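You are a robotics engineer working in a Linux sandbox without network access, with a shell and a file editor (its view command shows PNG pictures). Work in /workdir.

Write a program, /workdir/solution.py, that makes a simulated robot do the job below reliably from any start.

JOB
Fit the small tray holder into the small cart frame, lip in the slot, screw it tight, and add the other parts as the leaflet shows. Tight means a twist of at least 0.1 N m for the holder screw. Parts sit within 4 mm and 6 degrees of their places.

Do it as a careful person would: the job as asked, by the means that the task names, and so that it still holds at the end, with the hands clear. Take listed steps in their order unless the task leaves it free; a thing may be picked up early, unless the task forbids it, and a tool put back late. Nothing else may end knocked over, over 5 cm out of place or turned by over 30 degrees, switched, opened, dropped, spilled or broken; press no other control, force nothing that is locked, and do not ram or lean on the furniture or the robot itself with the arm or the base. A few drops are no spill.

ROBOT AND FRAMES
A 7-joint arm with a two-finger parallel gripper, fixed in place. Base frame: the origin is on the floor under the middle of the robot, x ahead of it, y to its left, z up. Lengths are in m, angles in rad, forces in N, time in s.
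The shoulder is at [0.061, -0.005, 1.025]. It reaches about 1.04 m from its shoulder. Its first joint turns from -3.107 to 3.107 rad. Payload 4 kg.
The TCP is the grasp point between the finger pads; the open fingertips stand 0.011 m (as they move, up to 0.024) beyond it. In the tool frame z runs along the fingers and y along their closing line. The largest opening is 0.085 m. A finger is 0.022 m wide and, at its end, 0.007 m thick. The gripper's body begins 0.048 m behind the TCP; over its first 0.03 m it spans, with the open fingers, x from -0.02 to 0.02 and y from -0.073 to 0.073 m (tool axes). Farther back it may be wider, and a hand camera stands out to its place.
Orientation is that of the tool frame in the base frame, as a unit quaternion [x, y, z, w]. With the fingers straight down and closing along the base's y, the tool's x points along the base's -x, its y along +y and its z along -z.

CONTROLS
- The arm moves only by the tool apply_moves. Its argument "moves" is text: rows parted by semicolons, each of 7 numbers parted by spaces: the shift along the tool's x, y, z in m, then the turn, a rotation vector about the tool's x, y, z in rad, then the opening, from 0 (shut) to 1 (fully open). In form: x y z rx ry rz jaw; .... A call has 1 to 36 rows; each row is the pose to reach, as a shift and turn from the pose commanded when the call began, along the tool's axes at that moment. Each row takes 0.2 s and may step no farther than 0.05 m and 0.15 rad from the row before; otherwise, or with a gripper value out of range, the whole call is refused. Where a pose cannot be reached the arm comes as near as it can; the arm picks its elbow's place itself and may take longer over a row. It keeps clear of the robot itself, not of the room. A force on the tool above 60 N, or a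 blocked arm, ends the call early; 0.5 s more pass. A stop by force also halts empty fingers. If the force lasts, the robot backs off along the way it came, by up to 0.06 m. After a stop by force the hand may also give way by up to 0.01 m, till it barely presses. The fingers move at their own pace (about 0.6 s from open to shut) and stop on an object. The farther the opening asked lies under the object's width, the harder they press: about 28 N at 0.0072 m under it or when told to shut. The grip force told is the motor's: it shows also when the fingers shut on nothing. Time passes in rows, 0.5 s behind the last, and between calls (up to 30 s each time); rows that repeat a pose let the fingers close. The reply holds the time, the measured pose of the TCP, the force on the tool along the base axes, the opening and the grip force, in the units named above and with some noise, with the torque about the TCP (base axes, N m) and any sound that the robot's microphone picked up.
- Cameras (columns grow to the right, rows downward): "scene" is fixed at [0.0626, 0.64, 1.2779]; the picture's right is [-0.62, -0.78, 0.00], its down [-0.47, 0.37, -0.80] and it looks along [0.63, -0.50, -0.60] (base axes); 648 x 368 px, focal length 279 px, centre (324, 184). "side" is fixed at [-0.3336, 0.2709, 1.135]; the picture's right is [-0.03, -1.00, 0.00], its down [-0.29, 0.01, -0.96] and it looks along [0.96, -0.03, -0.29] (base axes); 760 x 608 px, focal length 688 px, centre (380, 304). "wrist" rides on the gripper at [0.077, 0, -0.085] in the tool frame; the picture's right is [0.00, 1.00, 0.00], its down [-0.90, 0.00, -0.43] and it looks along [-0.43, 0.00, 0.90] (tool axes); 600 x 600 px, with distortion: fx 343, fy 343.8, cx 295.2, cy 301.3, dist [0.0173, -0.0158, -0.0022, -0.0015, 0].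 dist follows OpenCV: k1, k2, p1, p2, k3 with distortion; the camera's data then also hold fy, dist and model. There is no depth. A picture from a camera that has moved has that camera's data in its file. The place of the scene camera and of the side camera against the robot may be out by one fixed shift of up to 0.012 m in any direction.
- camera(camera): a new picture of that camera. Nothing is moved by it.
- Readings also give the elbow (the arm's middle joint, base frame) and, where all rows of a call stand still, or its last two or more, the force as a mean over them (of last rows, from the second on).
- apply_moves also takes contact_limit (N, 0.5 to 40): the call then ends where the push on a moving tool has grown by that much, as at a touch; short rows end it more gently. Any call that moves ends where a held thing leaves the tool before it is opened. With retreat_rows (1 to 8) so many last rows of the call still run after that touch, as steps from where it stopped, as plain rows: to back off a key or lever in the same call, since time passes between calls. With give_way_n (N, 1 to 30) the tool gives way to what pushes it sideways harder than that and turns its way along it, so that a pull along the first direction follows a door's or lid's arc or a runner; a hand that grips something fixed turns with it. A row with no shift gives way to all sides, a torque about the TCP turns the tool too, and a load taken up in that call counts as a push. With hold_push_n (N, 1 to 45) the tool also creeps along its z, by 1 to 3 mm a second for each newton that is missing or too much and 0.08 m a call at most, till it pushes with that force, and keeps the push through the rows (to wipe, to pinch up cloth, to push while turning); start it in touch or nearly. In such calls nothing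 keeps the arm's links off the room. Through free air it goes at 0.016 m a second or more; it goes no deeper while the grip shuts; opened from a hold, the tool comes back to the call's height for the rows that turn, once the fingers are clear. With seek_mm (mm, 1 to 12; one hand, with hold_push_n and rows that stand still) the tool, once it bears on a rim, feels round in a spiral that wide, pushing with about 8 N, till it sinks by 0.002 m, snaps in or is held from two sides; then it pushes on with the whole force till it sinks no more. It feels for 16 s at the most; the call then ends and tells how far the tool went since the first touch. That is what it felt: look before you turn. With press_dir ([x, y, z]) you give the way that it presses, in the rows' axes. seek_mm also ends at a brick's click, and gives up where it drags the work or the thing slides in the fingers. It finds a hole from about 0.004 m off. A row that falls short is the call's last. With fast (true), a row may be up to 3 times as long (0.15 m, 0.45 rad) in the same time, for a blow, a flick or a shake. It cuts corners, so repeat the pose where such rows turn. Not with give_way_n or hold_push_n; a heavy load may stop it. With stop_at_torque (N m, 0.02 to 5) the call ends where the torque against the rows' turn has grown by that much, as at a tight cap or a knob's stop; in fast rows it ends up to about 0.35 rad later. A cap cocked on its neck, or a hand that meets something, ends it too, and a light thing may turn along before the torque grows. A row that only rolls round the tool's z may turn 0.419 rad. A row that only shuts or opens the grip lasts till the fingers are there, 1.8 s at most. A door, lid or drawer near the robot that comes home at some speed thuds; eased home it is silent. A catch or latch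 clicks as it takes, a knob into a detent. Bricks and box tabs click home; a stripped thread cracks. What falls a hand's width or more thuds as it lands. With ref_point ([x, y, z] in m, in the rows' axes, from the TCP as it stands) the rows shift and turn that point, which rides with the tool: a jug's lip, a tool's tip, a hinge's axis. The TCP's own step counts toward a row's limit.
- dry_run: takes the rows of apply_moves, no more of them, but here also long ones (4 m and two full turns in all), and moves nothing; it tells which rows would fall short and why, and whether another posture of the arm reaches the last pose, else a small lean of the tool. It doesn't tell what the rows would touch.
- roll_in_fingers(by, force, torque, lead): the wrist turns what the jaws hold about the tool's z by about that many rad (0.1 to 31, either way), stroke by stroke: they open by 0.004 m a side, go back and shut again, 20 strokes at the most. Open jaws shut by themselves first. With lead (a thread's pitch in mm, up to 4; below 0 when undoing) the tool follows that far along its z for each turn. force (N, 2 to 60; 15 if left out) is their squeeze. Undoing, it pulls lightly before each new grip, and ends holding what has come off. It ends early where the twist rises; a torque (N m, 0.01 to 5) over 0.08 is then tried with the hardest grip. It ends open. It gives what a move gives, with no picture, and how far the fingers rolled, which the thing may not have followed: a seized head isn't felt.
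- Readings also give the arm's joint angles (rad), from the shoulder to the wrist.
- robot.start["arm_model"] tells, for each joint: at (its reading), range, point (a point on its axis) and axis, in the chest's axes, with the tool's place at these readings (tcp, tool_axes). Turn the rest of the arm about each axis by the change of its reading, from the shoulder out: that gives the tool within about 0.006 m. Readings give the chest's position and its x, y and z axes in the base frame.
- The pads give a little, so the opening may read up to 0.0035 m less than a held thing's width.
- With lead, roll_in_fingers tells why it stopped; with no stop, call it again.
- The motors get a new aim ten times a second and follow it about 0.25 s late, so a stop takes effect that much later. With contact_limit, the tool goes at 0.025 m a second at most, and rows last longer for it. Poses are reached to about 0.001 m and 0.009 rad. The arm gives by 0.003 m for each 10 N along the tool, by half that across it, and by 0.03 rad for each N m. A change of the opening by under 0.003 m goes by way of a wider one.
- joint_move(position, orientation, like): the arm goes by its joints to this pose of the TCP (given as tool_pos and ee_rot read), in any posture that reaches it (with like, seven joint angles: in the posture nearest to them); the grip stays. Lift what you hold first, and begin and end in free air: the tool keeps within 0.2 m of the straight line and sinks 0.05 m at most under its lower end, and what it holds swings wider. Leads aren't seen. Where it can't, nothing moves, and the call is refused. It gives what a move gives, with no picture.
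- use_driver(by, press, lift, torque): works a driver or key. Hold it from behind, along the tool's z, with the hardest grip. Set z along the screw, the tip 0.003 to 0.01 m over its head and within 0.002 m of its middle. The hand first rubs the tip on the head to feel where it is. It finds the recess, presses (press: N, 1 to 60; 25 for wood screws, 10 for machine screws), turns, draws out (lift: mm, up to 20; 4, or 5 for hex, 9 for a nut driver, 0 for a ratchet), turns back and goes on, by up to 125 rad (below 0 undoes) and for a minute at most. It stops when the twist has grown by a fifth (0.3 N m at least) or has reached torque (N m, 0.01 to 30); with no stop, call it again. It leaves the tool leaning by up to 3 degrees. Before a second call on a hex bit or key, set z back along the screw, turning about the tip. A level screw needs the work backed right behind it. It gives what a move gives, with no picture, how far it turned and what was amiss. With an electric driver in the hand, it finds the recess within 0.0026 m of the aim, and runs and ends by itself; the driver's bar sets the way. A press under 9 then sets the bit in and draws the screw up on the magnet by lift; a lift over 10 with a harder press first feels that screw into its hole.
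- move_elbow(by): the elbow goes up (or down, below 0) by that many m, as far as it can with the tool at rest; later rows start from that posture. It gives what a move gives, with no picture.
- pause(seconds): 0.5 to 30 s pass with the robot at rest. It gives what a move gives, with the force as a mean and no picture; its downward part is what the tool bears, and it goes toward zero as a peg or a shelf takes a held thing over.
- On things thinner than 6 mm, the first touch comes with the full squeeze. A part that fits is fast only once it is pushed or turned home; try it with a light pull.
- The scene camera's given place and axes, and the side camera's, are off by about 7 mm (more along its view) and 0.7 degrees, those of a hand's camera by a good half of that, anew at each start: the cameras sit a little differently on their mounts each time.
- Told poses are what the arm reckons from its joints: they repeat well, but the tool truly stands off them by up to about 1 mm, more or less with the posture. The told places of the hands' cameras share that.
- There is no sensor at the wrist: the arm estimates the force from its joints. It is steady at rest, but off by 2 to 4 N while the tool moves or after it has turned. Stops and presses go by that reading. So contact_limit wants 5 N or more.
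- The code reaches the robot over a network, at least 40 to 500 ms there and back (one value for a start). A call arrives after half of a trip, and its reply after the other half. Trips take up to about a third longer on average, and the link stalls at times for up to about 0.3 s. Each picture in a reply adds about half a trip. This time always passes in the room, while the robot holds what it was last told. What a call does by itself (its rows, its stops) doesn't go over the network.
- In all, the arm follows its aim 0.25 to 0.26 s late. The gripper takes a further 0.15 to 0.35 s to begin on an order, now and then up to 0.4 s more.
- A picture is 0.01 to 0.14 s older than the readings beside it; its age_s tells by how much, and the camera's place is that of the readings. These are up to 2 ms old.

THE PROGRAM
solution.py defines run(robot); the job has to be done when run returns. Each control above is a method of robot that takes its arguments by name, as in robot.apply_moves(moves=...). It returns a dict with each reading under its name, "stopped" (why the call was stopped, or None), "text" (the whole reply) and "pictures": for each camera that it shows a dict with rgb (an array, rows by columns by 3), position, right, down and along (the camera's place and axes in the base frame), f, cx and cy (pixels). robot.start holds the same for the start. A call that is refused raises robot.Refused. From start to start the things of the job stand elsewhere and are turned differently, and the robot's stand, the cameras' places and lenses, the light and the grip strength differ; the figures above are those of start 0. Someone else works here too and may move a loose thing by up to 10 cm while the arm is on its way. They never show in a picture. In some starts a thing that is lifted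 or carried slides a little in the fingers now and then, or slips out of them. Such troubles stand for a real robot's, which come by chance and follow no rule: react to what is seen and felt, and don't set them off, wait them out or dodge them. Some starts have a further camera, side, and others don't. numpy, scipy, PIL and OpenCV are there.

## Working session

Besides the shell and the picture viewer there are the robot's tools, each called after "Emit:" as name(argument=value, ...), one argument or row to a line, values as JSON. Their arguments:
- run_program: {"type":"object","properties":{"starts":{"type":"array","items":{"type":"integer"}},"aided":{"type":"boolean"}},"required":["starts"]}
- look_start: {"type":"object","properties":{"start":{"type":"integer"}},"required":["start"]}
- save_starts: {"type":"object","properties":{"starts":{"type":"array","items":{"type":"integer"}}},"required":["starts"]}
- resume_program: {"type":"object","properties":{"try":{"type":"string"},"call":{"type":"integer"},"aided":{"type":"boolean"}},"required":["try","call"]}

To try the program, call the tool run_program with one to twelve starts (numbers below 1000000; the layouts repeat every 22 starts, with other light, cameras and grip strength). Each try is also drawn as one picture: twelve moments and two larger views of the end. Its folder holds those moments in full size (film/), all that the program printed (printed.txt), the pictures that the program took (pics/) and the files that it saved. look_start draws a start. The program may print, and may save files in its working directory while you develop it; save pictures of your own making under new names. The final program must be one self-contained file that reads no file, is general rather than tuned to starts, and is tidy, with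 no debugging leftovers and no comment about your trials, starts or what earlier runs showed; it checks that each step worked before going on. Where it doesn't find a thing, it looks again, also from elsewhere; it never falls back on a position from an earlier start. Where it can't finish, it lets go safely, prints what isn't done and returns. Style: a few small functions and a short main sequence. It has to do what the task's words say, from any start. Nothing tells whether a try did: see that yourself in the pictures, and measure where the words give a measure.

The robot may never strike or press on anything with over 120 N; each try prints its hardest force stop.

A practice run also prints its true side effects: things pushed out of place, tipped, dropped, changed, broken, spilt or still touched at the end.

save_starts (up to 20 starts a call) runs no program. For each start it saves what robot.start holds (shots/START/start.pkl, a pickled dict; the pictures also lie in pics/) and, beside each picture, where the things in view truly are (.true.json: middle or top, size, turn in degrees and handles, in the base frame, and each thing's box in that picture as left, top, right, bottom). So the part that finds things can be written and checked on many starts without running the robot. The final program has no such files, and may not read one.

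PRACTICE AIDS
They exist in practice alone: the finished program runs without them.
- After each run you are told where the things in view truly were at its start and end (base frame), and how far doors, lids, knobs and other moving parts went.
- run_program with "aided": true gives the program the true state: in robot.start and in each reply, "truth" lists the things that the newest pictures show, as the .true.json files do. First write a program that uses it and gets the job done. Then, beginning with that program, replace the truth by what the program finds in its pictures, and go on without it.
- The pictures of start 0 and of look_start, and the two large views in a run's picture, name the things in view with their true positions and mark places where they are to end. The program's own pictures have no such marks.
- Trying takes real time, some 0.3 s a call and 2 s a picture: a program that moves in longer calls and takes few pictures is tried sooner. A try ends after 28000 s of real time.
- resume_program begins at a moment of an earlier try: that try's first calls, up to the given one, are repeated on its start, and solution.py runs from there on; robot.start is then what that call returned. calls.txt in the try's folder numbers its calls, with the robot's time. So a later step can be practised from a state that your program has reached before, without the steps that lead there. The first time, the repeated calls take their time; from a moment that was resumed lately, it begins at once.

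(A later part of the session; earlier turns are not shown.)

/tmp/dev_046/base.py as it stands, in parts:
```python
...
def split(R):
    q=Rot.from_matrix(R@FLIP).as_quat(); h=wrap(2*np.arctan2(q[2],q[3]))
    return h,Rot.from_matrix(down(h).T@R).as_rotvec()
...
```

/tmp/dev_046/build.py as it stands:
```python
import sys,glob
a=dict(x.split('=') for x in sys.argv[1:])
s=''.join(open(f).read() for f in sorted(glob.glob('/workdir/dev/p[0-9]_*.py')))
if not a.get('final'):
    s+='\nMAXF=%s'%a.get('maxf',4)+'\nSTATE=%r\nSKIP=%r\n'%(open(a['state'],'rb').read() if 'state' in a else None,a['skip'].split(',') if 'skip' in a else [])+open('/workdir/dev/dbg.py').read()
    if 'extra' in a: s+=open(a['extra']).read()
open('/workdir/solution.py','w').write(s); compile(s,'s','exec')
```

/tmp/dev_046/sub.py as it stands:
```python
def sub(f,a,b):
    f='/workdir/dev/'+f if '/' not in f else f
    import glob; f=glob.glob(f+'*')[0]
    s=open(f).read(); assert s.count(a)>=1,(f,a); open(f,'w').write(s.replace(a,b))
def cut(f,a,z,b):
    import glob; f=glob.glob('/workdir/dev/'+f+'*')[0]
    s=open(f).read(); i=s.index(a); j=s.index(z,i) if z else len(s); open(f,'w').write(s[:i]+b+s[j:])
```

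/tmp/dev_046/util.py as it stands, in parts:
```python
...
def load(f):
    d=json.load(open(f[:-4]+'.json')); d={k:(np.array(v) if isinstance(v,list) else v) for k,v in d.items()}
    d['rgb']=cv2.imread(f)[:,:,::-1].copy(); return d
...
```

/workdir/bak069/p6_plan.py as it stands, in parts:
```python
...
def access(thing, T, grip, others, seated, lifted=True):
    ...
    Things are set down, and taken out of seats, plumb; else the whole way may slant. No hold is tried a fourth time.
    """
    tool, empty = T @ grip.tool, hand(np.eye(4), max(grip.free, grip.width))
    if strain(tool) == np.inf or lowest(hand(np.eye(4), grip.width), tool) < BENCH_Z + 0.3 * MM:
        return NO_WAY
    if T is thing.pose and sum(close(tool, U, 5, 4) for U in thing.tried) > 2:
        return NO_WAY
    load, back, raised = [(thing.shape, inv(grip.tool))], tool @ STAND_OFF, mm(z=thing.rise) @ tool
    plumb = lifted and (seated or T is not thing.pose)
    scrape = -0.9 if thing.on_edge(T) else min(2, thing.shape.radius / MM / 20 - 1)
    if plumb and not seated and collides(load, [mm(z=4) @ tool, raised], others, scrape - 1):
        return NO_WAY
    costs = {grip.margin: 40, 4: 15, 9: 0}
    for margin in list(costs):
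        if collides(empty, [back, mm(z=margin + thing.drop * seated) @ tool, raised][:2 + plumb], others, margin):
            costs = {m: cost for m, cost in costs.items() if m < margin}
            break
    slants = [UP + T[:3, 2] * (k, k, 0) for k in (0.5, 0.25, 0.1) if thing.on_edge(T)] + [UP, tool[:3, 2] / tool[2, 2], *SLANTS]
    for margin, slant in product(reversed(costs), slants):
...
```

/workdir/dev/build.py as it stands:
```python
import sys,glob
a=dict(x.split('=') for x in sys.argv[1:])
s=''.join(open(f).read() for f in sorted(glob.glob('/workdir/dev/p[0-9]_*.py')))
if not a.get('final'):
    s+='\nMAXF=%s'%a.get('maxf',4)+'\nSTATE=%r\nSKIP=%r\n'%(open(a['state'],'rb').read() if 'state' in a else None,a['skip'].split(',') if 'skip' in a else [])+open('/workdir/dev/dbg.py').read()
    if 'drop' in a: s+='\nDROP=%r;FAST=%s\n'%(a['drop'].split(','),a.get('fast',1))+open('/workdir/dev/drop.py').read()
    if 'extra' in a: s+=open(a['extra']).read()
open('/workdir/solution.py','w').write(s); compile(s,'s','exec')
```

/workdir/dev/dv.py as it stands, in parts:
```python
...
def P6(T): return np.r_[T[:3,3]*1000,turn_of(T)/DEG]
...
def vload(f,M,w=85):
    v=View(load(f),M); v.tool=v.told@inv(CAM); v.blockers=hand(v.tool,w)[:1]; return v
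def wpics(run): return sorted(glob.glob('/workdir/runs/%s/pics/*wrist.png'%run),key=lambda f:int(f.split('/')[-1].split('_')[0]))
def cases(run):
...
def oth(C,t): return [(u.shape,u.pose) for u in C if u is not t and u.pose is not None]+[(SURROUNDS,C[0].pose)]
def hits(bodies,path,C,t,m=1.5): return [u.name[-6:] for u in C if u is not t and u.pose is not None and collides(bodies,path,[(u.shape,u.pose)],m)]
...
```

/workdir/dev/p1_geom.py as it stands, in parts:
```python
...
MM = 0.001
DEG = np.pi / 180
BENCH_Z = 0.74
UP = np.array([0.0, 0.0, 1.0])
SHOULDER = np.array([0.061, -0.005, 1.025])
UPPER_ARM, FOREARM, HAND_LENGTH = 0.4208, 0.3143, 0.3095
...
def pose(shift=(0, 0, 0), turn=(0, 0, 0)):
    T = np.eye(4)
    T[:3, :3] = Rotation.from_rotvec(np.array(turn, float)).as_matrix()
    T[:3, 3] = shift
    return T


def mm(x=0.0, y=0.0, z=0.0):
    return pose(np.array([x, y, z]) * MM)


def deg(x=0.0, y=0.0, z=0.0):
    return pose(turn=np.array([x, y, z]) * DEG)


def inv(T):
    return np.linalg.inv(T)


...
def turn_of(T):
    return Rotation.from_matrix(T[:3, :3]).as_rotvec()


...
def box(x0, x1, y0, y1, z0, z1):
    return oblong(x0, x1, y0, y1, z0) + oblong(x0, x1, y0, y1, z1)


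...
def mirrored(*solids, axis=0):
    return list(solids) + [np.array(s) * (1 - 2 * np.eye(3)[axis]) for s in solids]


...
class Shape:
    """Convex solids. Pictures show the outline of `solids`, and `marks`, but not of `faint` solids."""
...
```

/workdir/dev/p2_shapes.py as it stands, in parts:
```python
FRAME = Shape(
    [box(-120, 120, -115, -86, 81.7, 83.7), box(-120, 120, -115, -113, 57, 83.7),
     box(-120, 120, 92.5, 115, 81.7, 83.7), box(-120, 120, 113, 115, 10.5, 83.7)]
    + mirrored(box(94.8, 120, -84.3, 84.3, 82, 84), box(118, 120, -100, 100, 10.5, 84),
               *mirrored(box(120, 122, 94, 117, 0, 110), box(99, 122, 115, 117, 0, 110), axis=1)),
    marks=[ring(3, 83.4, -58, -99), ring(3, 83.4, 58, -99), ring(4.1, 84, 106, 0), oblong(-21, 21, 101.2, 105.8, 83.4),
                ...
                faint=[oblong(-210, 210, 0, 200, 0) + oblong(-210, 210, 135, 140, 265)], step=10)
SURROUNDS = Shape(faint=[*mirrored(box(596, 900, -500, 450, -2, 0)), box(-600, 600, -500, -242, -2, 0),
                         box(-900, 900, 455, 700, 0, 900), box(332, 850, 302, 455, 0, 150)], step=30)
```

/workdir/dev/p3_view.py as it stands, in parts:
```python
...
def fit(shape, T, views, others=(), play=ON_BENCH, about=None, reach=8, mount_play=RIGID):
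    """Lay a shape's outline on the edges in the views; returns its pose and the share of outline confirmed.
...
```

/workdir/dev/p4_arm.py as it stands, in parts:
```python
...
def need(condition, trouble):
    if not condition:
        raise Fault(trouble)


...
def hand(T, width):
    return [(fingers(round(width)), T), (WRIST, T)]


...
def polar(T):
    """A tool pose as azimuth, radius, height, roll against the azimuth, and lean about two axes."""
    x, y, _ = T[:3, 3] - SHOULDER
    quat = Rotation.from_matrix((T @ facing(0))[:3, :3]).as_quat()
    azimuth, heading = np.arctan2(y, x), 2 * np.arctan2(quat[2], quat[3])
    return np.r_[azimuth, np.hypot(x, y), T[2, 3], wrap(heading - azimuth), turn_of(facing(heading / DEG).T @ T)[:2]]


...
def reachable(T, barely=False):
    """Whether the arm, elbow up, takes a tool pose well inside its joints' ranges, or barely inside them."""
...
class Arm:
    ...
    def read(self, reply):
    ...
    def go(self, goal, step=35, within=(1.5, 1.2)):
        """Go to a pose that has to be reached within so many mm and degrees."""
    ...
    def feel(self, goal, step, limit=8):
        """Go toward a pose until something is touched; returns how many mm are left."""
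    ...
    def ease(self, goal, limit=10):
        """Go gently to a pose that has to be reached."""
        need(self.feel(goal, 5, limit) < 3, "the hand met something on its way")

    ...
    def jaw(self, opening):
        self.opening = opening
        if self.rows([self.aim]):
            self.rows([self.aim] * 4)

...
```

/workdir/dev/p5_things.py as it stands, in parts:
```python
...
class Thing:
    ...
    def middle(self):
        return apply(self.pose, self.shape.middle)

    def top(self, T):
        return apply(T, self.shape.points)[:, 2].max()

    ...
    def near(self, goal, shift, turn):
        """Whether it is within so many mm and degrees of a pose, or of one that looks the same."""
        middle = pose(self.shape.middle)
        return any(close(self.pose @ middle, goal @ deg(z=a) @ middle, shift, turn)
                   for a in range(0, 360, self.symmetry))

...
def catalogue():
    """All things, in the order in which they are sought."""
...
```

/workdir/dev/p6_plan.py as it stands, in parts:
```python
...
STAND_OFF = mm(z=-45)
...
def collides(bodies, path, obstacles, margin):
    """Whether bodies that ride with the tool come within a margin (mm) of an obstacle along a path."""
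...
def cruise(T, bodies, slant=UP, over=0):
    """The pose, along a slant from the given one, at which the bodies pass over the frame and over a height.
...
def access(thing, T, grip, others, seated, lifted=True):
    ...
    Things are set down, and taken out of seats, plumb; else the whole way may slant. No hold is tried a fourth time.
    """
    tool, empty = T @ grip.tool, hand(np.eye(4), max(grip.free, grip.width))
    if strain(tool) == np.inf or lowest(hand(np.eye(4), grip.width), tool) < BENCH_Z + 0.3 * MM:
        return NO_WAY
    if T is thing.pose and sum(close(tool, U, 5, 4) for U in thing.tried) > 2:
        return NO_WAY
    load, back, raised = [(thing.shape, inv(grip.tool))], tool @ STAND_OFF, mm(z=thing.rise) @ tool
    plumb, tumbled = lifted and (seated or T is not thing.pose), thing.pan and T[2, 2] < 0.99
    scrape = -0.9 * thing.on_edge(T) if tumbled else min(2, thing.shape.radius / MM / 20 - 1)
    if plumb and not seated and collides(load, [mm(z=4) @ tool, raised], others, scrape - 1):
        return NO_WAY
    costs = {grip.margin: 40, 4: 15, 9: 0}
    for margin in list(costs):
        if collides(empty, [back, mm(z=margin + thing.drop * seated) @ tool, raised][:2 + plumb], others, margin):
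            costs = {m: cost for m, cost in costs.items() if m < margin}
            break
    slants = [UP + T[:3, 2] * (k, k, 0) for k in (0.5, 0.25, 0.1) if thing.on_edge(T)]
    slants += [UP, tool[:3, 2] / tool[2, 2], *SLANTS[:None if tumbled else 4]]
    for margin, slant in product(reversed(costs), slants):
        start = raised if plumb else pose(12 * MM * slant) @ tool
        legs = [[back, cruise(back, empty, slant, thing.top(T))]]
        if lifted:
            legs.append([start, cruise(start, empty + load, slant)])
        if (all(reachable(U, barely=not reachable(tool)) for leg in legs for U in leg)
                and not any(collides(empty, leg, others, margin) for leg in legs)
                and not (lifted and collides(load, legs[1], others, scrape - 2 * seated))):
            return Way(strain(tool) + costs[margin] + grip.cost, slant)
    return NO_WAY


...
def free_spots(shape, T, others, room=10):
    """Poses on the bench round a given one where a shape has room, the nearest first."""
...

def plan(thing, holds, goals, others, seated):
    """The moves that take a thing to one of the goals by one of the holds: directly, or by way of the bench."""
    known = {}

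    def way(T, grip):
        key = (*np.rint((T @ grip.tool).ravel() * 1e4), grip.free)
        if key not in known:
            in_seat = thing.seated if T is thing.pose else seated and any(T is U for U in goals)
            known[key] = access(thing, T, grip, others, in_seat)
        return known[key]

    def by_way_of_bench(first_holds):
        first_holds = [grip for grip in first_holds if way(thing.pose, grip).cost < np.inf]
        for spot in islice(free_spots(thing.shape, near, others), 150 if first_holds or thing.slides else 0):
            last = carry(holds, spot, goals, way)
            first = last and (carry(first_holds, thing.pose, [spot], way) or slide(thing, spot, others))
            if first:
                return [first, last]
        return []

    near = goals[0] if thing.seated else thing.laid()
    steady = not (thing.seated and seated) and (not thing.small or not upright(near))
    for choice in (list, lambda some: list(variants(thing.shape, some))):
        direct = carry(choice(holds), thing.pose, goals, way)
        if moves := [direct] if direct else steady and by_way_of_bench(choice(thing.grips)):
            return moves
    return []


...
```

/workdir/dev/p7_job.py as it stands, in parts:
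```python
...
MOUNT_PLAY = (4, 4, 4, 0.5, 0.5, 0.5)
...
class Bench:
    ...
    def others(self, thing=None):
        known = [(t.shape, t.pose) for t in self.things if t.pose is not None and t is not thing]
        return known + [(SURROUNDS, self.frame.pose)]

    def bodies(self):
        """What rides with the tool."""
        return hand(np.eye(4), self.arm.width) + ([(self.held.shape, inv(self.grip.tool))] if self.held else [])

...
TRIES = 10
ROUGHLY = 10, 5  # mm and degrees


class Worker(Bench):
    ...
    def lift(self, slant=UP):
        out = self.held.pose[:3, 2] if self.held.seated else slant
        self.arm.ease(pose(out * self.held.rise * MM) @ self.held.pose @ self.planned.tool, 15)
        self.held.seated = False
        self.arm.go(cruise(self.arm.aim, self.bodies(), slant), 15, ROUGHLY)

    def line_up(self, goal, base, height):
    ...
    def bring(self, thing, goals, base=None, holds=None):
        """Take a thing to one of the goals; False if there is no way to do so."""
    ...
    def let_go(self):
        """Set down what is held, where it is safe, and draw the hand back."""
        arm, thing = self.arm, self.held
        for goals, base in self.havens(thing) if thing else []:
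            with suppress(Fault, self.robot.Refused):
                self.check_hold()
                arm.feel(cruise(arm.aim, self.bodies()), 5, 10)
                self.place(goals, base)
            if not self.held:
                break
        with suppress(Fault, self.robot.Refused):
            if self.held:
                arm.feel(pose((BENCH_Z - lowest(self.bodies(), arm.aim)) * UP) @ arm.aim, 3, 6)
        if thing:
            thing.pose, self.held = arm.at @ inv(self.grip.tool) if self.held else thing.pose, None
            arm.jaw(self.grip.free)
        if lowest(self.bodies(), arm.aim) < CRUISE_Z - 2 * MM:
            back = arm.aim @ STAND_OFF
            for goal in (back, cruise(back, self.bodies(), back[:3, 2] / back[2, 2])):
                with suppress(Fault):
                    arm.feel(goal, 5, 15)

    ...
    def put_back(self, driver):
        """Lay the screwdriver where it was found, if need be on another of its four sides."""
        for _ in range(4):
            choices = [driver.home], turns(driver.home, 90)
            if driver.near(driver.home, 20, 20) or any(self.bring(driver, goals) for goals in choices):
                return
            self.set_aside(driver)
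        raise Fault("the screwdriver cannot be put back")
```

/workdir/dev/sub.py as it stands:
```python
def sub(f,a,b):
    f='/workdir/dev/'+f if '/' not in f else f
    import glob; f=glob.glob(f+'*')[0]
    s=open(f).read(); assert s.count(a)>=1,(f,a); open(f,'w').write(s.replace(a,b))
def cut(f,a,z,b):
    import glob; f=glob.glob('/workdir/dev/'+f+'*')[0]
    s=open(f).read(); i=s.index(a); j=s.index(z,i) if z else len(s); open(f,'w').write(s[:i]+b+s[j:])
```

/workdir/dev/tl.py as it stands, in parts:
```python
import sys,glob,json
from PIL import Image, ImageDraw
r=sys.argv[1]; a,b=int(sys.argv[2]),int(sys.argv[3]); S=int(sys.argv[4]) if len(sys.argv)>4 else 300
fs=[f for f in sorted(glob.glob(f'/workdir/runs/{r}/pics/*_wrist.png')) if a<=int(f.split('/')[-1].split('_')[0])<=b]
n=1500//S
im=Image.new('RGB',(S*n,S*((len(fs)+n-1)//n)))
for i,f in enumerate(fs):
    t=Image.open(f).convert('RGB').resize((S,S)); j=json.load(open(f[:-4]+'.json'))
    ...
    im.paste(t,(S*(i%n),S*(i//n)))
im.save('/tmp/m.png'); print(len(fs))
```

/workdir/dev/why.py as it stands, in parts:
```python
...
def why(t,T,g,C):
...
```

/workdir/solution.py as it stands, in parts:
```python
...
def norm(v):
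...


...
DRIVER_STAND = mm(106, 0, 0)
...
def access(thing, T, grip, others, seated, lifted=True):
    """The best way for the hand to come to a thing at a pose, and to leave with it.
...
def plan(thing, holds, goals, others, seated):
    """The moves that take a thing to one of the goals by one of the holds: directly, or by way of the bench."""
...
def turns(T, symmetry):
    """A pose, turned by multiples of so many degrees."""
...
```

```bash
cd /workdir; cat dev/stock.py | cut -c1-250; cat > /tmp/b.py <<'EOF'
exec(open('/workdir/dev/why.py').read().split('for r in')[0])
cs=pickle.load(open('runs/070_start153/cases.pkl','rb'))
c=[c for c in cs if c['name']=='screwdriver'][0]
C=catalogue()
F0=c['poses'][0]; print(P6(F0))
M=np.eye(4)
V=[vload(f,M) for f in wpics('072_start175')[2:18]]
best=None
for a in range(-12,13,3):
    T=pose((0.589,0.156,.74))@pose(turn=turn_of(F0))@deg(z=a)@mm(0,3.5)
    r=fit(FRAME,T,V[1:5],reach=16)
    if not best or r[1]>best[1]: best=r
F,s=fit(FRAME,best[0],V,mount_play=MOUNT_PLAY); print(P6(F),s)
for t,T in zip(C,c['poses']): t.pose=F@inv(F0)@T
for t in C[1:]:
    if t.name in('tray holder','first screw','second screw'): continue
    T,s=fit(t.shape,t.pose,V,[],(20,20,0,0,0,10),pose(t.middle()),24); print(t.name,P6(inv(F)@t.pose),P6(inv(F)@T),round(s,2))
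    if s>.5: t.pose=T
pickle.dump(([t.pose for t in C],M),open('/tmp/s175.pkl','wb'))
dr=C[7]; home=dr.pose
for n in (212,215,217,219,223,232,235,242,246,251,256,259,264,266,270,273,275,280,290,294,299,304,308,318,322,327,336,430,437,481):
    v=vload('runs/072_start175/pics/%03d_wrist.png'%n,M); print(n,P6(inv(F)@v.tool)[:3],polar(v.tool)[3:]/DEG)
EOF
python /tmp/b.py; python dev/tl.py 072_start175 196 435 187
```

```text
# offline take_stock on recorded runs
exec(open('/workdir/dev/dv.py').read())
for run in sorted(glob.glob('/workdir/runs/'+sys.argv[1]))[int(sys.argv[2])::2]:
    run=run.split('/')[-1]
    try: st=state(run)
    except Exception: continue
    C=catalogue(); F=st['things'][0]['pose']; V=pics(run,range(0,st['n']+1),st['mount'])[2:17]; C[0].pose=F; o=''
    for t,d in list(zip(C,st['things']))[1:]:
        area = (F @ mm(0, 300), 0.36, 0.2) if t is C[1] else (F @ mm(0, 80), 0.59, 0.32)
        m=best_match(t,matches(t,t.rests,V,area,oth(C,t)),V,oth(C,t)); t.pose=m and m.pose
        e=min(norm((t.pose-q['pose'])[:3,3]) for q in ([d] if 'w' not in t.name[-1] else st['things'][-2:]))*1000 if m else 999
        o+=' %s%s'%(m and '%.0f/%.0f'%(m[1]*100,m[2]*100),'!%s %.0f'%(t.name,e) if e>3 else '')
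    print(run,o,flush=True)
[589.79 157.77 740.     0.     0.   -44.92]
[590.21 156.65 740.     0.     0.   -45.04] 0.9154169955274928
leaflet [ 15.13 232.67   0.     0.     0.     1.96] [ 14.39 232.64   0.     0.     0.     2.05] 0.93
wooden block [-274.19   99.7     0.      0.      0.     -0.05] [-274.63  100.1     0.      0.      0.     -0.08] 1.0
drip tray [327.6   48.99   0.     0.     0.   -76.3 ] [327.14  49.04   0.     0.     0.   -76.24] 0.95
grease cup [ 181.49 -142.64    0.      0.      0.    157.14] [ 181.51 -142.77    0.      0.      0.    157.14] 0.92
foil insert [ 329.71 -168.43    0.      0.      0.     18.34] [ 329.44 -168.39    0.      0.      0.     18.35] 0.95
screwdriver [-431.12   34.48    4.7    66.47   67.08  -70.41] [-431.     34.02    4.7    66.45   67.1   -70.39] 0.88
strainer [-206.47   99.91    7.      0.      0.     31.03] [-194.23  105.88    7.      0.      0.     29.69] 0.29
hose clip [-197.89  190.82   -0.      0.      0.    132.54] [-198.2   190.44   -0.      0.      0.    132.83] 0.93
212 [-456.13 -112.78   68.67] [-57.5   -0.33   1.24]
215 [-489.07  -34.11  246.65] [-104.45  -11.91    2.22]
217 [-387.38 -176.18  222.16] [-0.28 -0.26 21.99]
219 [-414.05   -3.59  246.76] [104.46  12.07   2.01]
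223 [-471.59 -135.59   65.11] [-61.48  -0.13  32.35]
232 [113.95  -4.23 281.43] [-82.5    0.01 -54.35]
235 [116.62  -7.23 257.48] [-82.5   -0.01 -53.88]
242 [147.35 -25.74 185.48] [-79.98  -0.06 -53.88]
246 [106.09  -1.43 223.08] [-88.86  -0.07   1.69]
251 [107.02  -2.02 258.42] [-81.92   0.29   0.22]
256 [ 35.87 -96.92 222.19] [-0.54 -0.25 21.97]
259 [148.72 -15.36 252.41] [103.37   2.04   0.42]
264 [-11.34  64.49 206.71] [-103.84  -11.87    2.17]
266 [ -55.58 -104.87  182.95] [ 0.16 -0.24 22.17]
270 [229.81 -22.89 213.76] [-103.46    3.07   -0.31]
273 [ 169.28 -126.88  183.55] [-0.12 -0.24 22.16]
275 [283.04 -84.94 214.27] [103.3   -3.09  -0.69]
280 [ -0.81 -84.88 207.02] [-104.92  -11.53    2.3 ]
290 [-45.74 202.27 212.07] [-102.97    8.04   -1.13]
294 [ 30.06 173.98 212.85] [103.09  -7.97  -1.71]
299 [180.1  161.89 199.63] [-102.81   22.78   -4.1 ]
304 [245.37 112.83 199.31] [102.67 -22.76  -4.18]
308 [-278.14    2.74  207.16] [-104.57  -11.78    1.94]
318 [402.8  -54.34 199.73] [-102.77   22.69   -3.86]
322 [ 443.05 -124.52  199.78] [102.94 -22.98  -4.07]
327 [-280.65  196.92  212.7 ] [-103.39    2.86   -0.51]
336 [379.21 108.76 183.35] [-102.61   32.75   -5.48]
430 [104.45   0.24 276.97] [57.32 -1.56 -2.98]
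437 [101.72  -0.52 224.11] [57.12 -1.86 -3.01]
481 [103.67  -4.84 222.26] [27.75  0.21  2.01]
66
```

View /tmp/m.png

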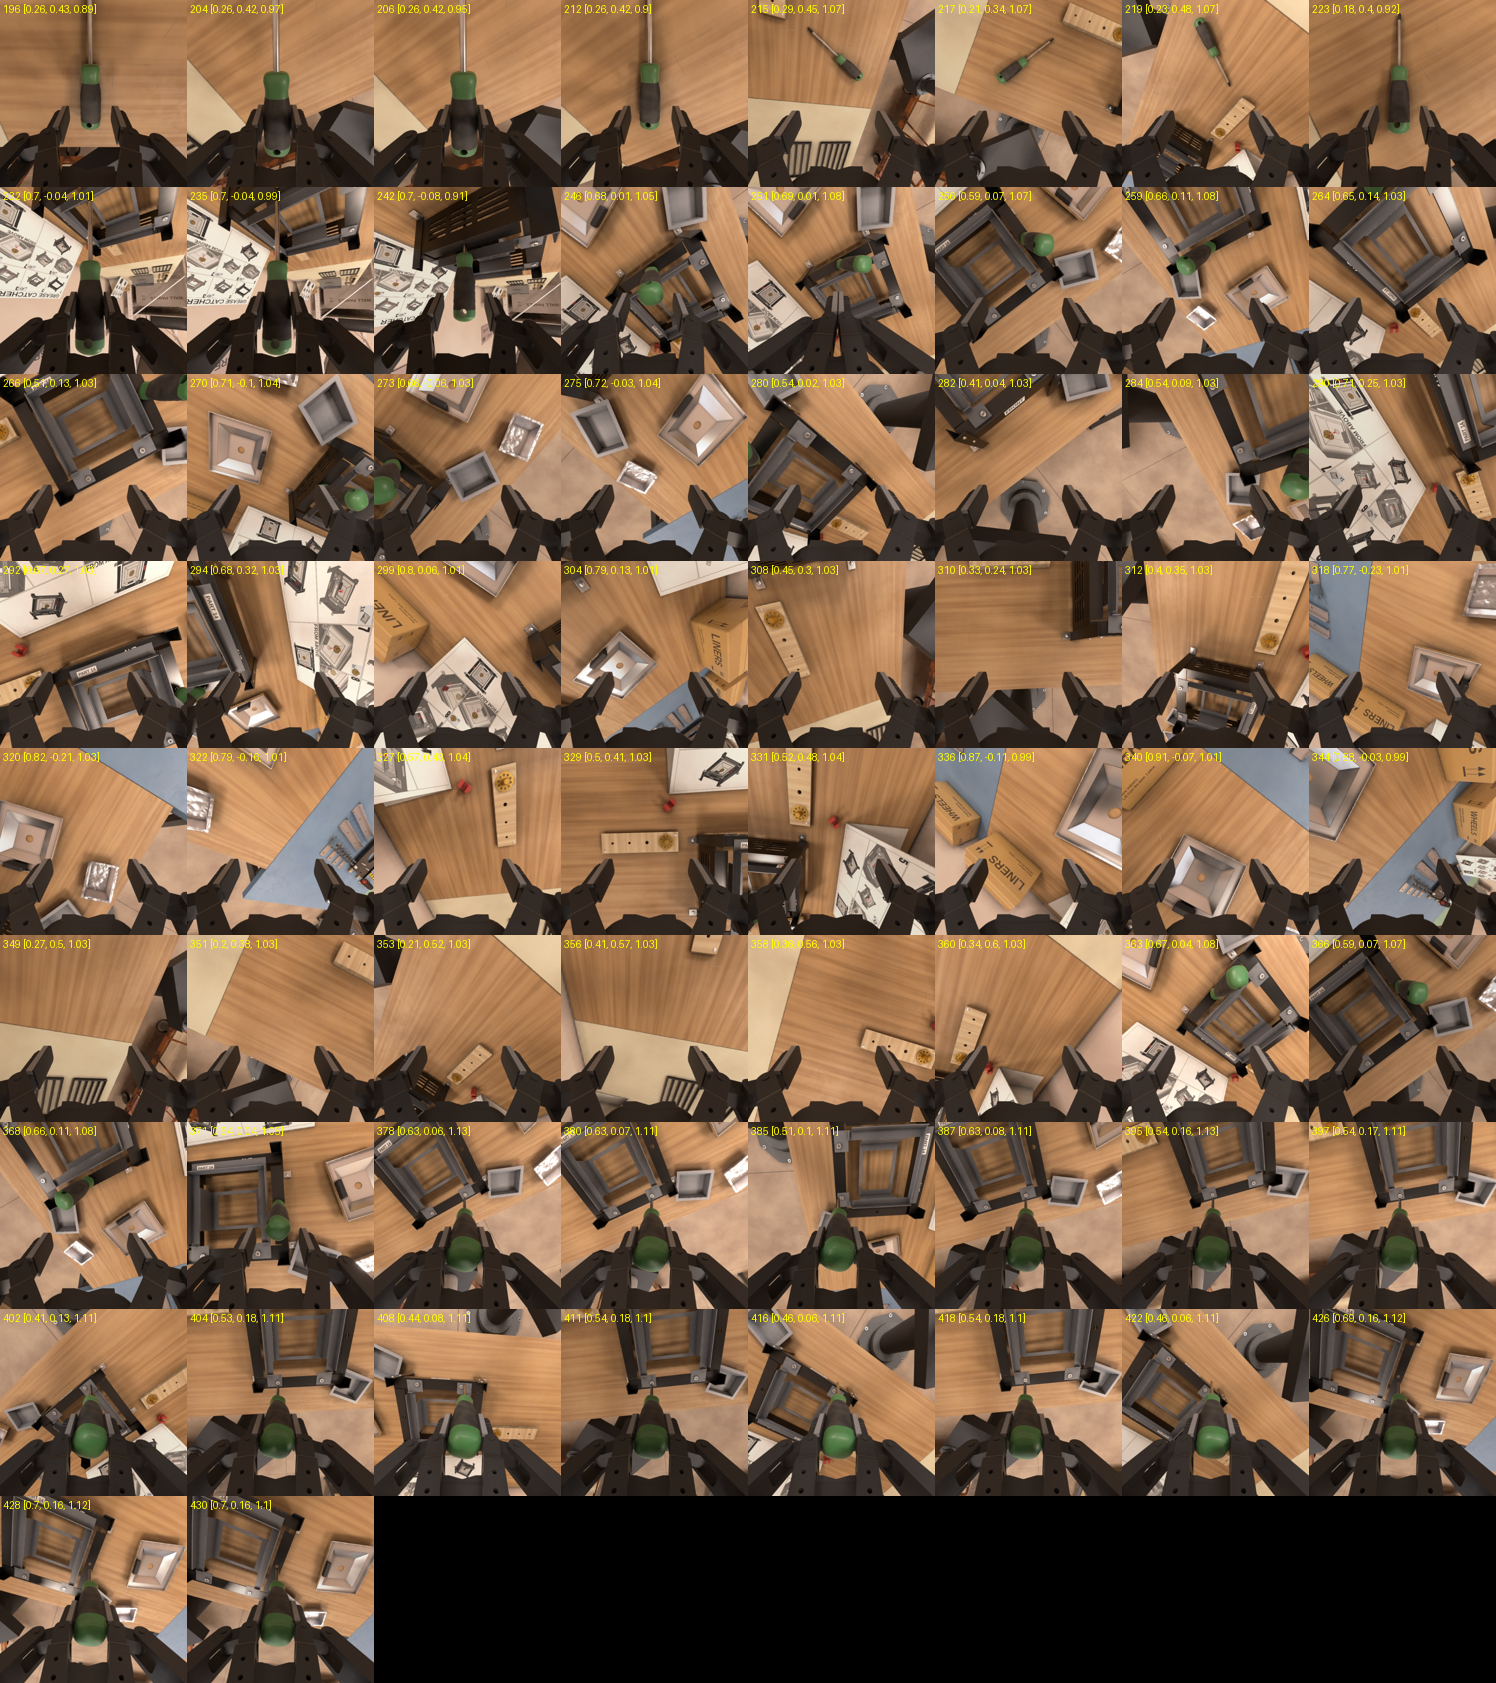

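```bash
cd /workdir; cmp solution.py final_v1.py; cat > /tmp/c.py <<'EOF'
exec(open('/workdir/dev/why.py').read().split('for r in')[0])
P,M=pickle.load(open('/tmp/s175.pkl','rb')); C=catalogue()
for t,T in zip(C,P): t.pose=T
F=C[0].pose; dr=C[7]; home=dr.pose
for n in (246,371,437,448,481):
    v=vload('runs/072_start175/pics/%03d_wrist.png'%n,M); U=inv(F)@v.tool; print(n,np.arctan2(U[1,0],U[0,0])/DEG)
for a in range(0,90,10):
    dr.pose=F@DRIVER_STAND@deg(z=a); dr.seated=True; t0=time.time()
    ok=[g for g in dr.grips if access(dr,dr.pose,g,oth(C,dr),True).cost<1e9]
    m=plan(dr,dr.grips,turns(home,90),oth(C,dr),False) if ok else None
    print(a,len(ok),[(round(norm(polar(dr.pose@g.tool)[4:])/DEG),g.cost) for g in ok],m and [round(k.cost) for k in m],round(time.time()-t0,1),flush=True)
EOF
timeout 300 python /tmp/c.py; cat dev/p3_view.py | sed -n '/^def search/,$p'
```

```text
246 -35.750067354479164
371 83.71560998106708
437 110.56392464136921
448 97.96178002396698
481 80.84362868635509
0 16 [(55, 25), (45, 25), (35, 25), (27, 25), (55, 0), (45, 0), (35, 0), (27, 0), (55, 25), (45, 25), (35, 25), (27, 25), (55, 0), (45, 0), (35, 0), (27, 0)] [95, 2] 0.8
10 16 [(55, 25), (45, 25), (35, 25), (27, 25), (55, 0), (45, 0), (35, 0), (27, 0), (55, 25), (45, 25), (35, 25), (27, 25), (55, 0), (45, 0), (35, 0), (27, 0)] [97, 2] 0.8
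20 16 [(55, 25), (45, 25), (35, 25), (27, 25), (55, 0), (45, 0), (35, 0), (27, 0), (55, 25), (45, 25), (35, 25), (27, 25), (55, 0), (45, 0), (35, 0), (27, 0)] [98, 2] 0.8
30 14 [(45, 25), (35, 25), (27, 25), (45, 0), (35, 0), (27, 0), (55, 25), (45, 25), (35, 25), (27, 25), (55, 0), (45, 0), (35, 0), (27, 0)] [99, 2] 1.0
40 16 [(35, 25), (27, 25), (35, 0), (27, 0), (35, 25), (27, 25), (35, 0), (27, 0), (55, 25), (45, 25), (35, 25), (27, 25), (55, 0), (45, 0), (35, 0), (27, 0)] [251, 2] 1.2
50 18 [(35, 25), (27, 25), (55, 25), (45, 25), (35, 25), (27, 25), (55, 0), (45, 0), (35, 0), (27, 0), (55, 25), (45, 25), (35, 25), (27, 25), (55, 0), (45, 0), (35, 0), (27, 0)] [] 19.2
60 18 [(35, 25), (27, 25), (55, 25), (45, 25), (35, 25), (27, 25), (55, 0), (45, 0), (35, 0), (27, 0), (55, 25), (45, 25), (35, 25), (27, 25), (55, 0), (45, 0), (35, 0), (27, 0)] [144, 2] 9.0
70 14 [(35, 25), (27, 25), (35, 0), (27, 0), (55, 25), (45, 25), (35, 25), (27, 25), (55, 0), (45, 0), (35, 0), (27, 0), (27, 25), (27, 0)] [251, 2] 1.2
80 14 [(45, 25), (35, 25), (27, 25), (45, 0), (35, 0), (27, 0), (55, 25), (45, 25), (35, 25), (27, 25), (55, 0), (45, 0), (35, 0), (27, 0)] [99, 2] 0.9
def search(thing, point, fell_here, views, others):
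    """The best match for a thing round a point: in a seat, on some flat, or askew where it fell."""
    def on_levels(levels, half):
        areas = [(pose((*point[:2], BENCH_Z + level * MM)), half, half) for level in levels]
        return [match for area in areas for match in matches(thing, [*thing.rests, *thing.falls], views, area, others)]

    shape, lean = thing.shape, 4 * thing.small
    seats = [T for T in thing.seats if norm((T[:3, 3] - point)[:2]) < 0.15][-1:]
    found = [Match(*fit(shape, T, views, others, (2, 2, 0, lean, lean, 3), reach=12), 0.6) for T in seats]
    found += on_levels(WOOD_LEVELS + METAL_LEVELS * (not thing.shiny) if thing.small else [0], 0.16 + shape.radius)
    match = best_match(thing, found, views, others)
    if match and match.share > 0.78:
        return match
    for seat in seats * fell_here:
        middle = seat @ pose(shape.middle)
        guesses = [U @ pose(-shape.middle) for k in (0.3, 1) for U in scattered([middle], 20, 5 * k, 20 * k)]
        found += [m for m in askew(thing, guesses, views, others) if not thing.small or in_hole(m.pose, seat)]
    if not thing.small:
        guesses = by_green_ends(point, views) if shape is DRIVER else tumbles(shape, thing.pose, point, views, others)
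        found += askew(thing, guesses, views, others)
    elif thing.shiny and fell_here:
        found += on_levels(METAL_LEVELS, 0.05)
    return best_match(thing, found, views, others)
```

```bash
cd /workdir; cat > /tmp/e.py <<'EOF'
exec(open('/workdir/dev/sub.py').read())
sub('p2','''SURROUNDS = Shape(faint=[*mirrored(box(596, 900, -500, 450, -2, 0)), box(-600, 600, -500, -242, -2, 0),
                         box(-900, 900, 455, 700, 0, 900), box(332, 850, 302, 455, 0, 150)], step=30)''',
'''SURROUNDS = Shape(faint=[*mirrored(box(596, 1400, -1000, 450, -2, 0)), box(-600, 600, -1000, -242, -2, 0),
                         box(-1400, 1400, 455, 1200, 0, 900), box(332, 850, 302, 455, 0, 150)], step=30)''')
sub('p7','''            choices = [driver.home], turns(driver.home, 90)
            if driver.near(driver.home, 20, 20) or any(self.bring(driver, goals) for goals in choices):''',
'''            if driver.near(driver.home, 20, 20) or any(self.bring(driver, [T]) for T in turns(driver.home, 90)):''')
EOF
python /tmp/e.py; cat > /tmp/c.py <<'EOF'
exec(open('/workdir/dev/why.py').read().split('for r in')[0])
P,M=pickle.load(open('/tmp/s175.pkl','rb')); C=catalogue()
for t,T in zip(C,P): t.pose=T
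F=C[0].pose; dr=C[7]; home=dr.pose; print(len(SURROUNDS.points))
dr.pose=F@DRIVER_STAND@deg(z=50); dr.seated=True
for T in turns(home,90)[1:]:
    t0=time.time(); m=plan(dr,dr.grips,[T],oth(C,dr),False); print([round(k.cost) for k in m],round(time.time()-t0,1),flush=True)
cup=C[5]; t0=time.time(); S=np.array([P6(inv(F)@U)[:2] for U in free_spots(cup.shape,cup.pose,oth(C,cup),18)]); print(len(S),S.min(0),S.max(0),time.time()-t0)
EOF
cat > /tmp/d.py <<'EOF'
exec(open('/workdir/dev/why.py').read().split('for r in')[0])
P,out,M=pickle.load(open('/tmp/s180.pkl','rb')); C=catalogue()
for t,T in zip(C,P): t.pose=T
F=C[0].pose; ho=C[3]; ho.pose=out[177]; O=oth(C,ho)
sp=lambda T: round(norm(T[:3, 3] - HAND_LENGTH * T[:3, 2] - SHOULDER),4)
print(ho.top(ho.pose))
for g in ho.grips:
    tool=ho.pose@g.tool; e=hand(np.eye(4),g.free); back=tool@STAND_OFF; cr=cruise(back,e,UP,ho.top(ho.pose)); L=e+[(ho.shape,inv(g.tool))]; c2=cruise(tool,L)
    print((polar(tool)[3:]/DEG).round(),[sp(T) for T in (tool,back,cr,c2)],[int(reachable(T))+int(reachable(T,True)) for T in (tool,back,cr,c2)],hits(e,[back,cr],C,ho),why(ho,ho.pose,g,C),why(ho,F@mm(z=47),g,C), access(ho,F@mm(z=47),g,O,True).cost)
ho.pose=out[97]
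for r in (0,4,8,12,16,20,24):
    print(r,[int(collides([(ho.shape,np.eye(4))],[mm(*r*deg(z=a)[:2,0],z)@ho.pose for z in (3,40)],O,0)) for a in np.arange(0,360,45)+turn_of(F)[2]/DEG])
EOF
timeout 200 python /tmp/c.py & timeout 200 python /tmp/d.py; wait; sed -n '/^class Shape/,/^def box/p' dev/p1_geom.py | grep -n "def cuts" -A22
```

```text
1572
[92, 2] 0.5
0.8954358916685077
[-89.  -3. -46.] [np.float64(0.7421), np.float64(0.7577), np.float64(0.7651), np.float64(0.7501)] [0, 0, 0, 0] [] reach reach inf
[-89.  -3. -34.] [np.float64(0.7318), np.float64(0.7464), np.float64(0.7556), np.float64(0.7276)] [1, 0, 0, 2] [] come hand frame inf
[-89.  -3. -26.] [np.float64(0.7262), np.float64(0.7401), np.float64(0.7317), np.float64(0.7229)] [2, 0, 1, 2] [] come hand frame 10.418131862918449
[-89.  -3. -18.] [np.float64(0.7217), np.float64(0.7351), np.float64(0.7256), np.float64(0.7191)] [2, 0, 2, 2] [] come hand frame 2.435956855292098
[-89.  -3. -10.] [np.float64(0.7185), np.float64(0.7315), np.float64(0.721), np.float64(0.7264)] [2, 1, 2, 2] [] come hand frame 10.453898594302139
[-89.  -3.  -2.] [np.float64(0.7165), np.float64(0.7293), np.float64(0.7181), np.float64(0.7249)] [2, 1, 2, 2] [] come hand frame inf
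[-89.  -3.  10.] [np.float64(0.7162), np.float64(0.7289), np.float64(0.7185), np.float64(0.7242)] [2, 1, 2, 2] [] come hand frame inf
[ 91.   3. -10.] [np.float64(0.7162), np.float64(0.7289), np.float64(0.7185), np.float64(0.7242)] [2, 1, 2, 2] [] come hand frame inf
[91.  3.  2.] [np.float64(0.7165), np.float64(0.7293), np.float64(0.7181), np.float64(0.7249)] [2, 1, 2, 2] [] come hand frame inf
[91.  3. 10.] [np.float64(0.7185), np.float64(0.7315), np.float64(0.721), np.float64(0.7264)] [2, 1, 2, 2] [] come hand frame 13.203677445694016
[91.  3. 18.] [np.float64(0.7217), np.float64(0.7351), np.float64(0.7256), np.float64(0.7191)] [2, 0, 2, 2] [] come hand frame 5.229885406526638
[91.  3. 26.] [np.float64(0.7262), np.float64(0.7401), np.float64(0.7317), np.float64(0.7229)] [2, 0, 1, 2] [] come hand frame 13.25608413337961
[91.  3. 34.] [np.float64(0.7318), np.float64(0.7464), np.float64(0.7556), np.float64(0.7276)] [1, 0, 0, 2] [] come hand frame inf
[91.  3. 46.] [np.float64(0.7421), np.float64(0.7577), np.float64(0.7651), np.float64(0.7501)] [0, 0, 0, 0] [] reach reach inf
0 [1, 1, 1, 1, 1, 1, 1, 1]
4 [1, 1, 1, 1, 1, 1, 1, 1]
8 [1, 1, 1, 1, 1, 1, 1, 1]
12 [1, 1, 1, 1, 1, 1, 1, 1]
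16 [1, 0, 1, 1, 1, 1, 1, 1]
20 [1, 0, 1, 1, 1, 1, 1, 1]
24 [1, 0, 1, 1, 1, 1, 1, 1]
[] 18.2
[92, 2] 0.5
101 [-418.12 -181.48] [525.06 237.02] 1.0383601188659668
33:    def cuts(self, starts, ends, margin):
34-        """Which of the lines from starts to ends come within a margin of the shape."""
35-        cut = np.zeros(len(starts), bool)
36-        low, high = np.minimum(starts.T, ends.T, order="C") - margin, np.maximum(starts.T, ends.T, order="C") + margin
37-        for p, (least, most) in zip(self.planes, self.bounds):
38-            near = np.flatnonzero(((low < most) & (high > least)).all(0))
39-            if len(near):
40-                slope = p[:, :3] @ (ends[near] - starts[near]).T + 1e-12
41-                meets = (margin - p[:, :3] @ starts[near].T - p[:, 3:]) / slope
42-                enters = np.where(slope < 0, meets, 0).max(0, initial=0)
43-                leaves = np.where(slope > 0, meets, 1).min(0, initial=1)
44-                cut[near] |= enters < leaves
45-        return cut
46-
47-    def hides(self, points, eye):
48-        return self.cuts(points, points + 0.9 * (eye - points), -0.1 * MM)
49-
50-    def outline(self, eye):
51-        """Indices of the points that show as an edge from the eye."""
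52-        sight = eye - self.points
53-        index = np.flatnonzero((sight * self.face_a).sum(1) * (sight * self.face_b).sum(1) < 0)
54-        return index[~self.hides(self.points[index], eye)]
55-
```

```bash
cd /workdir; cat > /tmp/e.py <<'EOF'
exec(open('/workdir/dev/sub.py').read())
sub('p6','''    plumb, tumbled = lifted and (seated or T is not thing.pose), thing.pan and T[2, 2] < 0.99
''','''    plumb = lifted and (seated or T is not thing.pose)
    tumbled = thing.pan and (T[2, 2] < 0.99 or (T[2, 3] > BENCH_Z + 10 * MM and not seated))
''')
sub('p6','''reachable(U, barely=not reachable(tool))''','''reachable(U, barely=tumbled or not reachable(tool))''')
sub('p6','''def plan(thing, holds, goals, others, seated):''','''def way_out(thing, others):
    """A small sideways shift after which nothing lies over a thing."""
    for reach, heading in product(range(0, 33, 4), range(0, 360, 30)):
        shifts = [mm(*k * reach * deg(z=heading)[:2, 0]) for k in (1, 0.8, 1.2)]
        lifts = [[mm(z=z) @ shift for z in (3, 40)] for shift in shifts]
        if not any(collides([(thing.shape, thing.pose)], lift, others, 0) for lift in lifts):
            return shifts[0]
    return np.eye(4)


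def plan(thing, holds, goals, others, seated):''')
sub('p7','''        out = self.held.pose[:3, 2] if self.held.seated else slant
        self.arm.ease(pose(out * self.held.rise * MM) @ self.held.pose @ self.planned.tool, 15)
        self.held.seated = False
        self.arm.go(cruise(self.arm.aim, self.bodies(), slant), 15, ROUGHLY)
''','''        """Lift the held thing. A pan that does not come up is taken a little higher, and out from under any edge."""
        arm, thing, gripped = self.arm, self.held, self.arm.aim
        out = thing.pose[:3, 2] if thing.seated else slant
        raised = pose(out * thing.rise * MM) @ thing.pose @ self.planned.tool
        if arm.feel(raised, 5, 15) > 3:
            need(thing.pan, f"the {thing.name} does not come up")
            arm.feel(gripped, 5, 15)
            arm.jaw(self.grip.free)
            arm.ease(gripped @ HIGHER)
            arm.jaw(self.grip.squeeze)
            self.grip, aside = self.grip._replace(tool=self.grip.tool @ HIGHER), way_out(thing, self.others(thing))
            arm.feel(aside @ arm.aim, 5, 15)
            arm.ease(aside @ raised @ HIGHER, 15)
        thing.seated = False
        arm.go(cruise(arm.aim, self.bodies(), slant), 15, ROUGHLY)
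''')
sub('p7','''ROUGHLY = 10, 5  # mm and degrees
''','''ROUGHLY = 10, 5  # mm and degrees
HIGHER = mm(z=-3)
''')
sub('p7','''                arm.feel(cruise(arm.aim, self.bodies()), 5, 10)
''','''                need(arm.feel(cruise(arm.aim, self.bodies()), 5, 10) < 20, f"the {thing.name} does not come up")
''')
EOF
python /tmp/e.py; cat > /tmp/d.py <<'EOF'
exec(open('/workdir/dev/why.py').read().split('for r in')[0])
P,out,M=pickle.load(open('/tmp/s180.pkl','rb')); C=catalogue()
for t,T in zip(C,P): t.pose=T
F=C[0].pose; ho=C[3]; home=ho.pose; O=oth(C,ho)
for k in (97,177):
    ho.pose=out[k]; t0=time.time(); m=plan(ho,ho.grips,[F@mm(z=47)],O,True); print([(round(q.cost),(polar(ho.pose@q.grip.tool)[3:]/DEG).round()) for q in m],way_out(ho,O)[:3,3]@F[:3,:3]*1000,time.time()-t0)
for f in sorted(glob.glob('runs/073_start180/state_*.pkl')):
    st=pickle.load(open(f,'rb'))
    if st['step']=='fit the holder':
        for k in (97,177):
            st['things'][3].update(pose=out[k],home=home,seats=(F@mm(z=47),)); pickle.dump(st,open('/tmp/st%d.pkl'%k,'wb'))
EOF
timeout 200 python /tmp/d.py; python dev/build.py maxf=3 state=/tmp/st97.pkl skip=screw,cup,foil,drip,strainer,clip
```

```text
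[(8, array([-71.,   2.,  -3.]))] [0. 0. 0.] 0.11307120323181152
[(24, array([-89.,  -3., -10.]))] [0. 0. 0.] 0.09281110763549805
```

Emit:
resume_program(
  try="072_start180",
  call=81,
  aided=true,
)

```text
start 180: the program ran to its end; ended at 240 s after 28 calls; force stops 0; side effects: gc holder on the floor; picture: runs/074_start180/film.png
truly, at the start (base frame, m): small tray holder middle [0.573, 0.07, 0.769], turned -89.0 degrees; grease cup middle [0.461, -0.251, 0.755], turned -79.0 degrees; foil insert middle [0.519, -0.562, 0.756], turned -109.0 degrees; small drip tray middle [0.699, -0.527, 0.763], turned -87.0 degrees; drain strainer middle [0.478, -0.063, 0.754], turned -55.0 degrees; holder screw middle [0.794, -0.074, 0.751], turned 134.0 degrees; holder screw middle [0.707, 0.203, 0.751], turned 43.0 degrees; hose clip middle [0.577, -0.222, 0.757], turned -122.0 degrees
truly, at the end (base frame, m): small tray holder middle [0.2, -0.21, 0.051], turned 11.0 degrees; grease cup middle [0.461, -0.251, 0.755], turned -81.0 degrees; foil insert middle [0.519, -0.562, 0.756], turned -109.0 degrees; small drip tray middle [0.699, -0.527, 0.763], turned -87.0 degrees; drain strainer middle [0.478, -0.063, 0.754], turned -55.0 degrees; holder screw middle [0.794, -0.074, 0.751], turned 134.0 degrees; holder screw middle [0.707, 0.203, 0.751], turned 43.0 degrees; hose clip middle [0.729, 0.05, 0.762], turned -89.0 degrees
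END calls 89 ['@73 the tray holder cannot be put there as it is held', '@75 the tray holder cannot be put there as it is held', '@88 the tray holder does not sit as it should', 'CRASH']
```

```bash
cd /workdir; cut -c1-260 runs/074_start180/log.txt | head -50; cut -c1-60 runs/074_start180/calls.txt | tail -30 | tr '\n' ';'; python dev/tl.py 074_start180 0 999 300
```

```text
== fit the holder @61 t=0 cpu=1
  @0 pick tray holder [-20.4  16.4  48.5] y4 t3.7 roll/lean [-71.   2.  -3.] w 26
   @65 confirm tray holder 0.85 moved [-0.5 -0.5 -0.   0.  -0.  -0. ] [-20.8  15.9  48.5] y4 t3.7 TRUE d[0.4 1.5 1. ] t4
   w 25.8 f 29.9
   @73 hold tray holder w28.6 ['0.56', '0.57', '0.84', '0.49', '0.41', '0.55', '0.56', '0.60', '0.45', '0.38', '0.44', '0.48', '0.56', '0.44', '0.35'] [ -2.1   9.1 -18.3  10.2   2.6   0.1] TRUE d[0.2 0.6 0.6] t11
  @73 FAULT the tray holder cannot be put there as it is held 
   @74 hold tray holder w28.6 ['0.86', '0.81', '0.41', '0.55', '0.59', '0.86', '0.85', '0.83', '0.63', '0.31', '0.40', '0.80', '0.76', '0.49', '0.36'] [-0.  0. -0. -0.  0. -0.] TRUE d[0.2 0.6 0.6] t11
  @75 FAULT the tray holder cannot be put there as it is held 
   @76 hold tray holder w28.6 ['0.83', '0.83', '0.46', '0.56', '0.60', '0.83', '0.83', '0.81', '0.66', '0.32', '0.46', '0.83', '0.69', '0.54', '0.34'] [ 0.1 -0.1  0.3  0.1 -0.2  0. ] TRUE d[0.4 1.5 0.5] t11
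   @80 hold tray holder w28.6 ['0.84', '0.84', '0.43', '0.52', '0.54', '0.83', '0.83', '0.84', '0.61', '0.33', '0.39', '0.83', '0.85', '0.53', '0.31'] [ 0.1  0.1 -0.4 -0.2  0.1 -0.3] TRUE d[0.6 0.5 0.5] t18
  @80 over [  -6.2 -227.4   71.2] y-46 t18.2 roll/lean [-98. -13. -16.]
   @82 hold tray holder w28.6 ['0.83', '0.83', '0.45', '0.57', '0.54', '0.83', '0.83', '0.78', '0.59', '0.30', '0.40', '0.84', '0.61', '0.53', '0.32'] [-0.2 -0.5  0.4 -0.1  0.1  0. ] TRUE d[ 0.8 -0.2 -0. ] t18
   release at [  -5.1 -227.9   72.9] y-45 t18.2
    @85 apply_moves [  75.1 -171.3  126.4] [1.6, 2.1, 0.2] 0.0381 {'heard': 'thud'}
   @87 confirm tray holder 0.14 moved [ 1.4  1.5  0.5 -0.1 -0.   0.2] [  -6.2 -227.4   71.2] y-46 t18.2 TRUE d[   5.2 -192.8 -787.6] t164
  @88 FAULT the tray holder does not sit as it should 
ile "solution.py", line 1670, in <lambda>
    ("fit the holder", lambda: w.attempt(w.put, w.holder, w.frame, mm(z=47))),
  File "solution.py", line 1596, in attempt
    self.seek(thing)
    b=before(s,*a,**k) if before else None
  File "solution.py", line 1743, in _stop
    if len(FAULTS)>=MAXF: raise RuntimeError('dev stop')
RuntimeError: dev stop
END calls 89 cpu 5 ['@73 the tray holder cannot be put there as it is held', '@75 the tray holder cannot be put there as it is held', '@88 the tray holder does not sit as it should', 'CRASH']
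80 189.4 s apply_moves;81 189.7 s camera;82 196.0 s apply_moves;83 197.2 s apply_moves;84 198.3 s apply_moves;85 198.6 s camera;86 199.9 s apply_moves;87 204.1 s apply_moves;88 205.5 s apply_moves;89 207.6 s apply_moves;90 209.5 s apply_moves;91 211.3 s apply_moves;92 212.7 s apply_moves;93 212.9 s camera;94 214.0 s camera;95 216.8 s apply_moves;96 217.6 s camera;97 219.5 s apply_moves;98 223.0 s apply_moves;99 224.2 s apply_moves;100 224.5 s camera;101 228.1 s apply_moves;102 228.3 s camera;103 230.3 s apply_moves;104 233.4 s apply_moves;105 234.8 s apply_moves;106 237.0 s apply_moves;107 237.3 s camera;108 238.8 s apply_moves;109 239.8 s apply_moves;8
```

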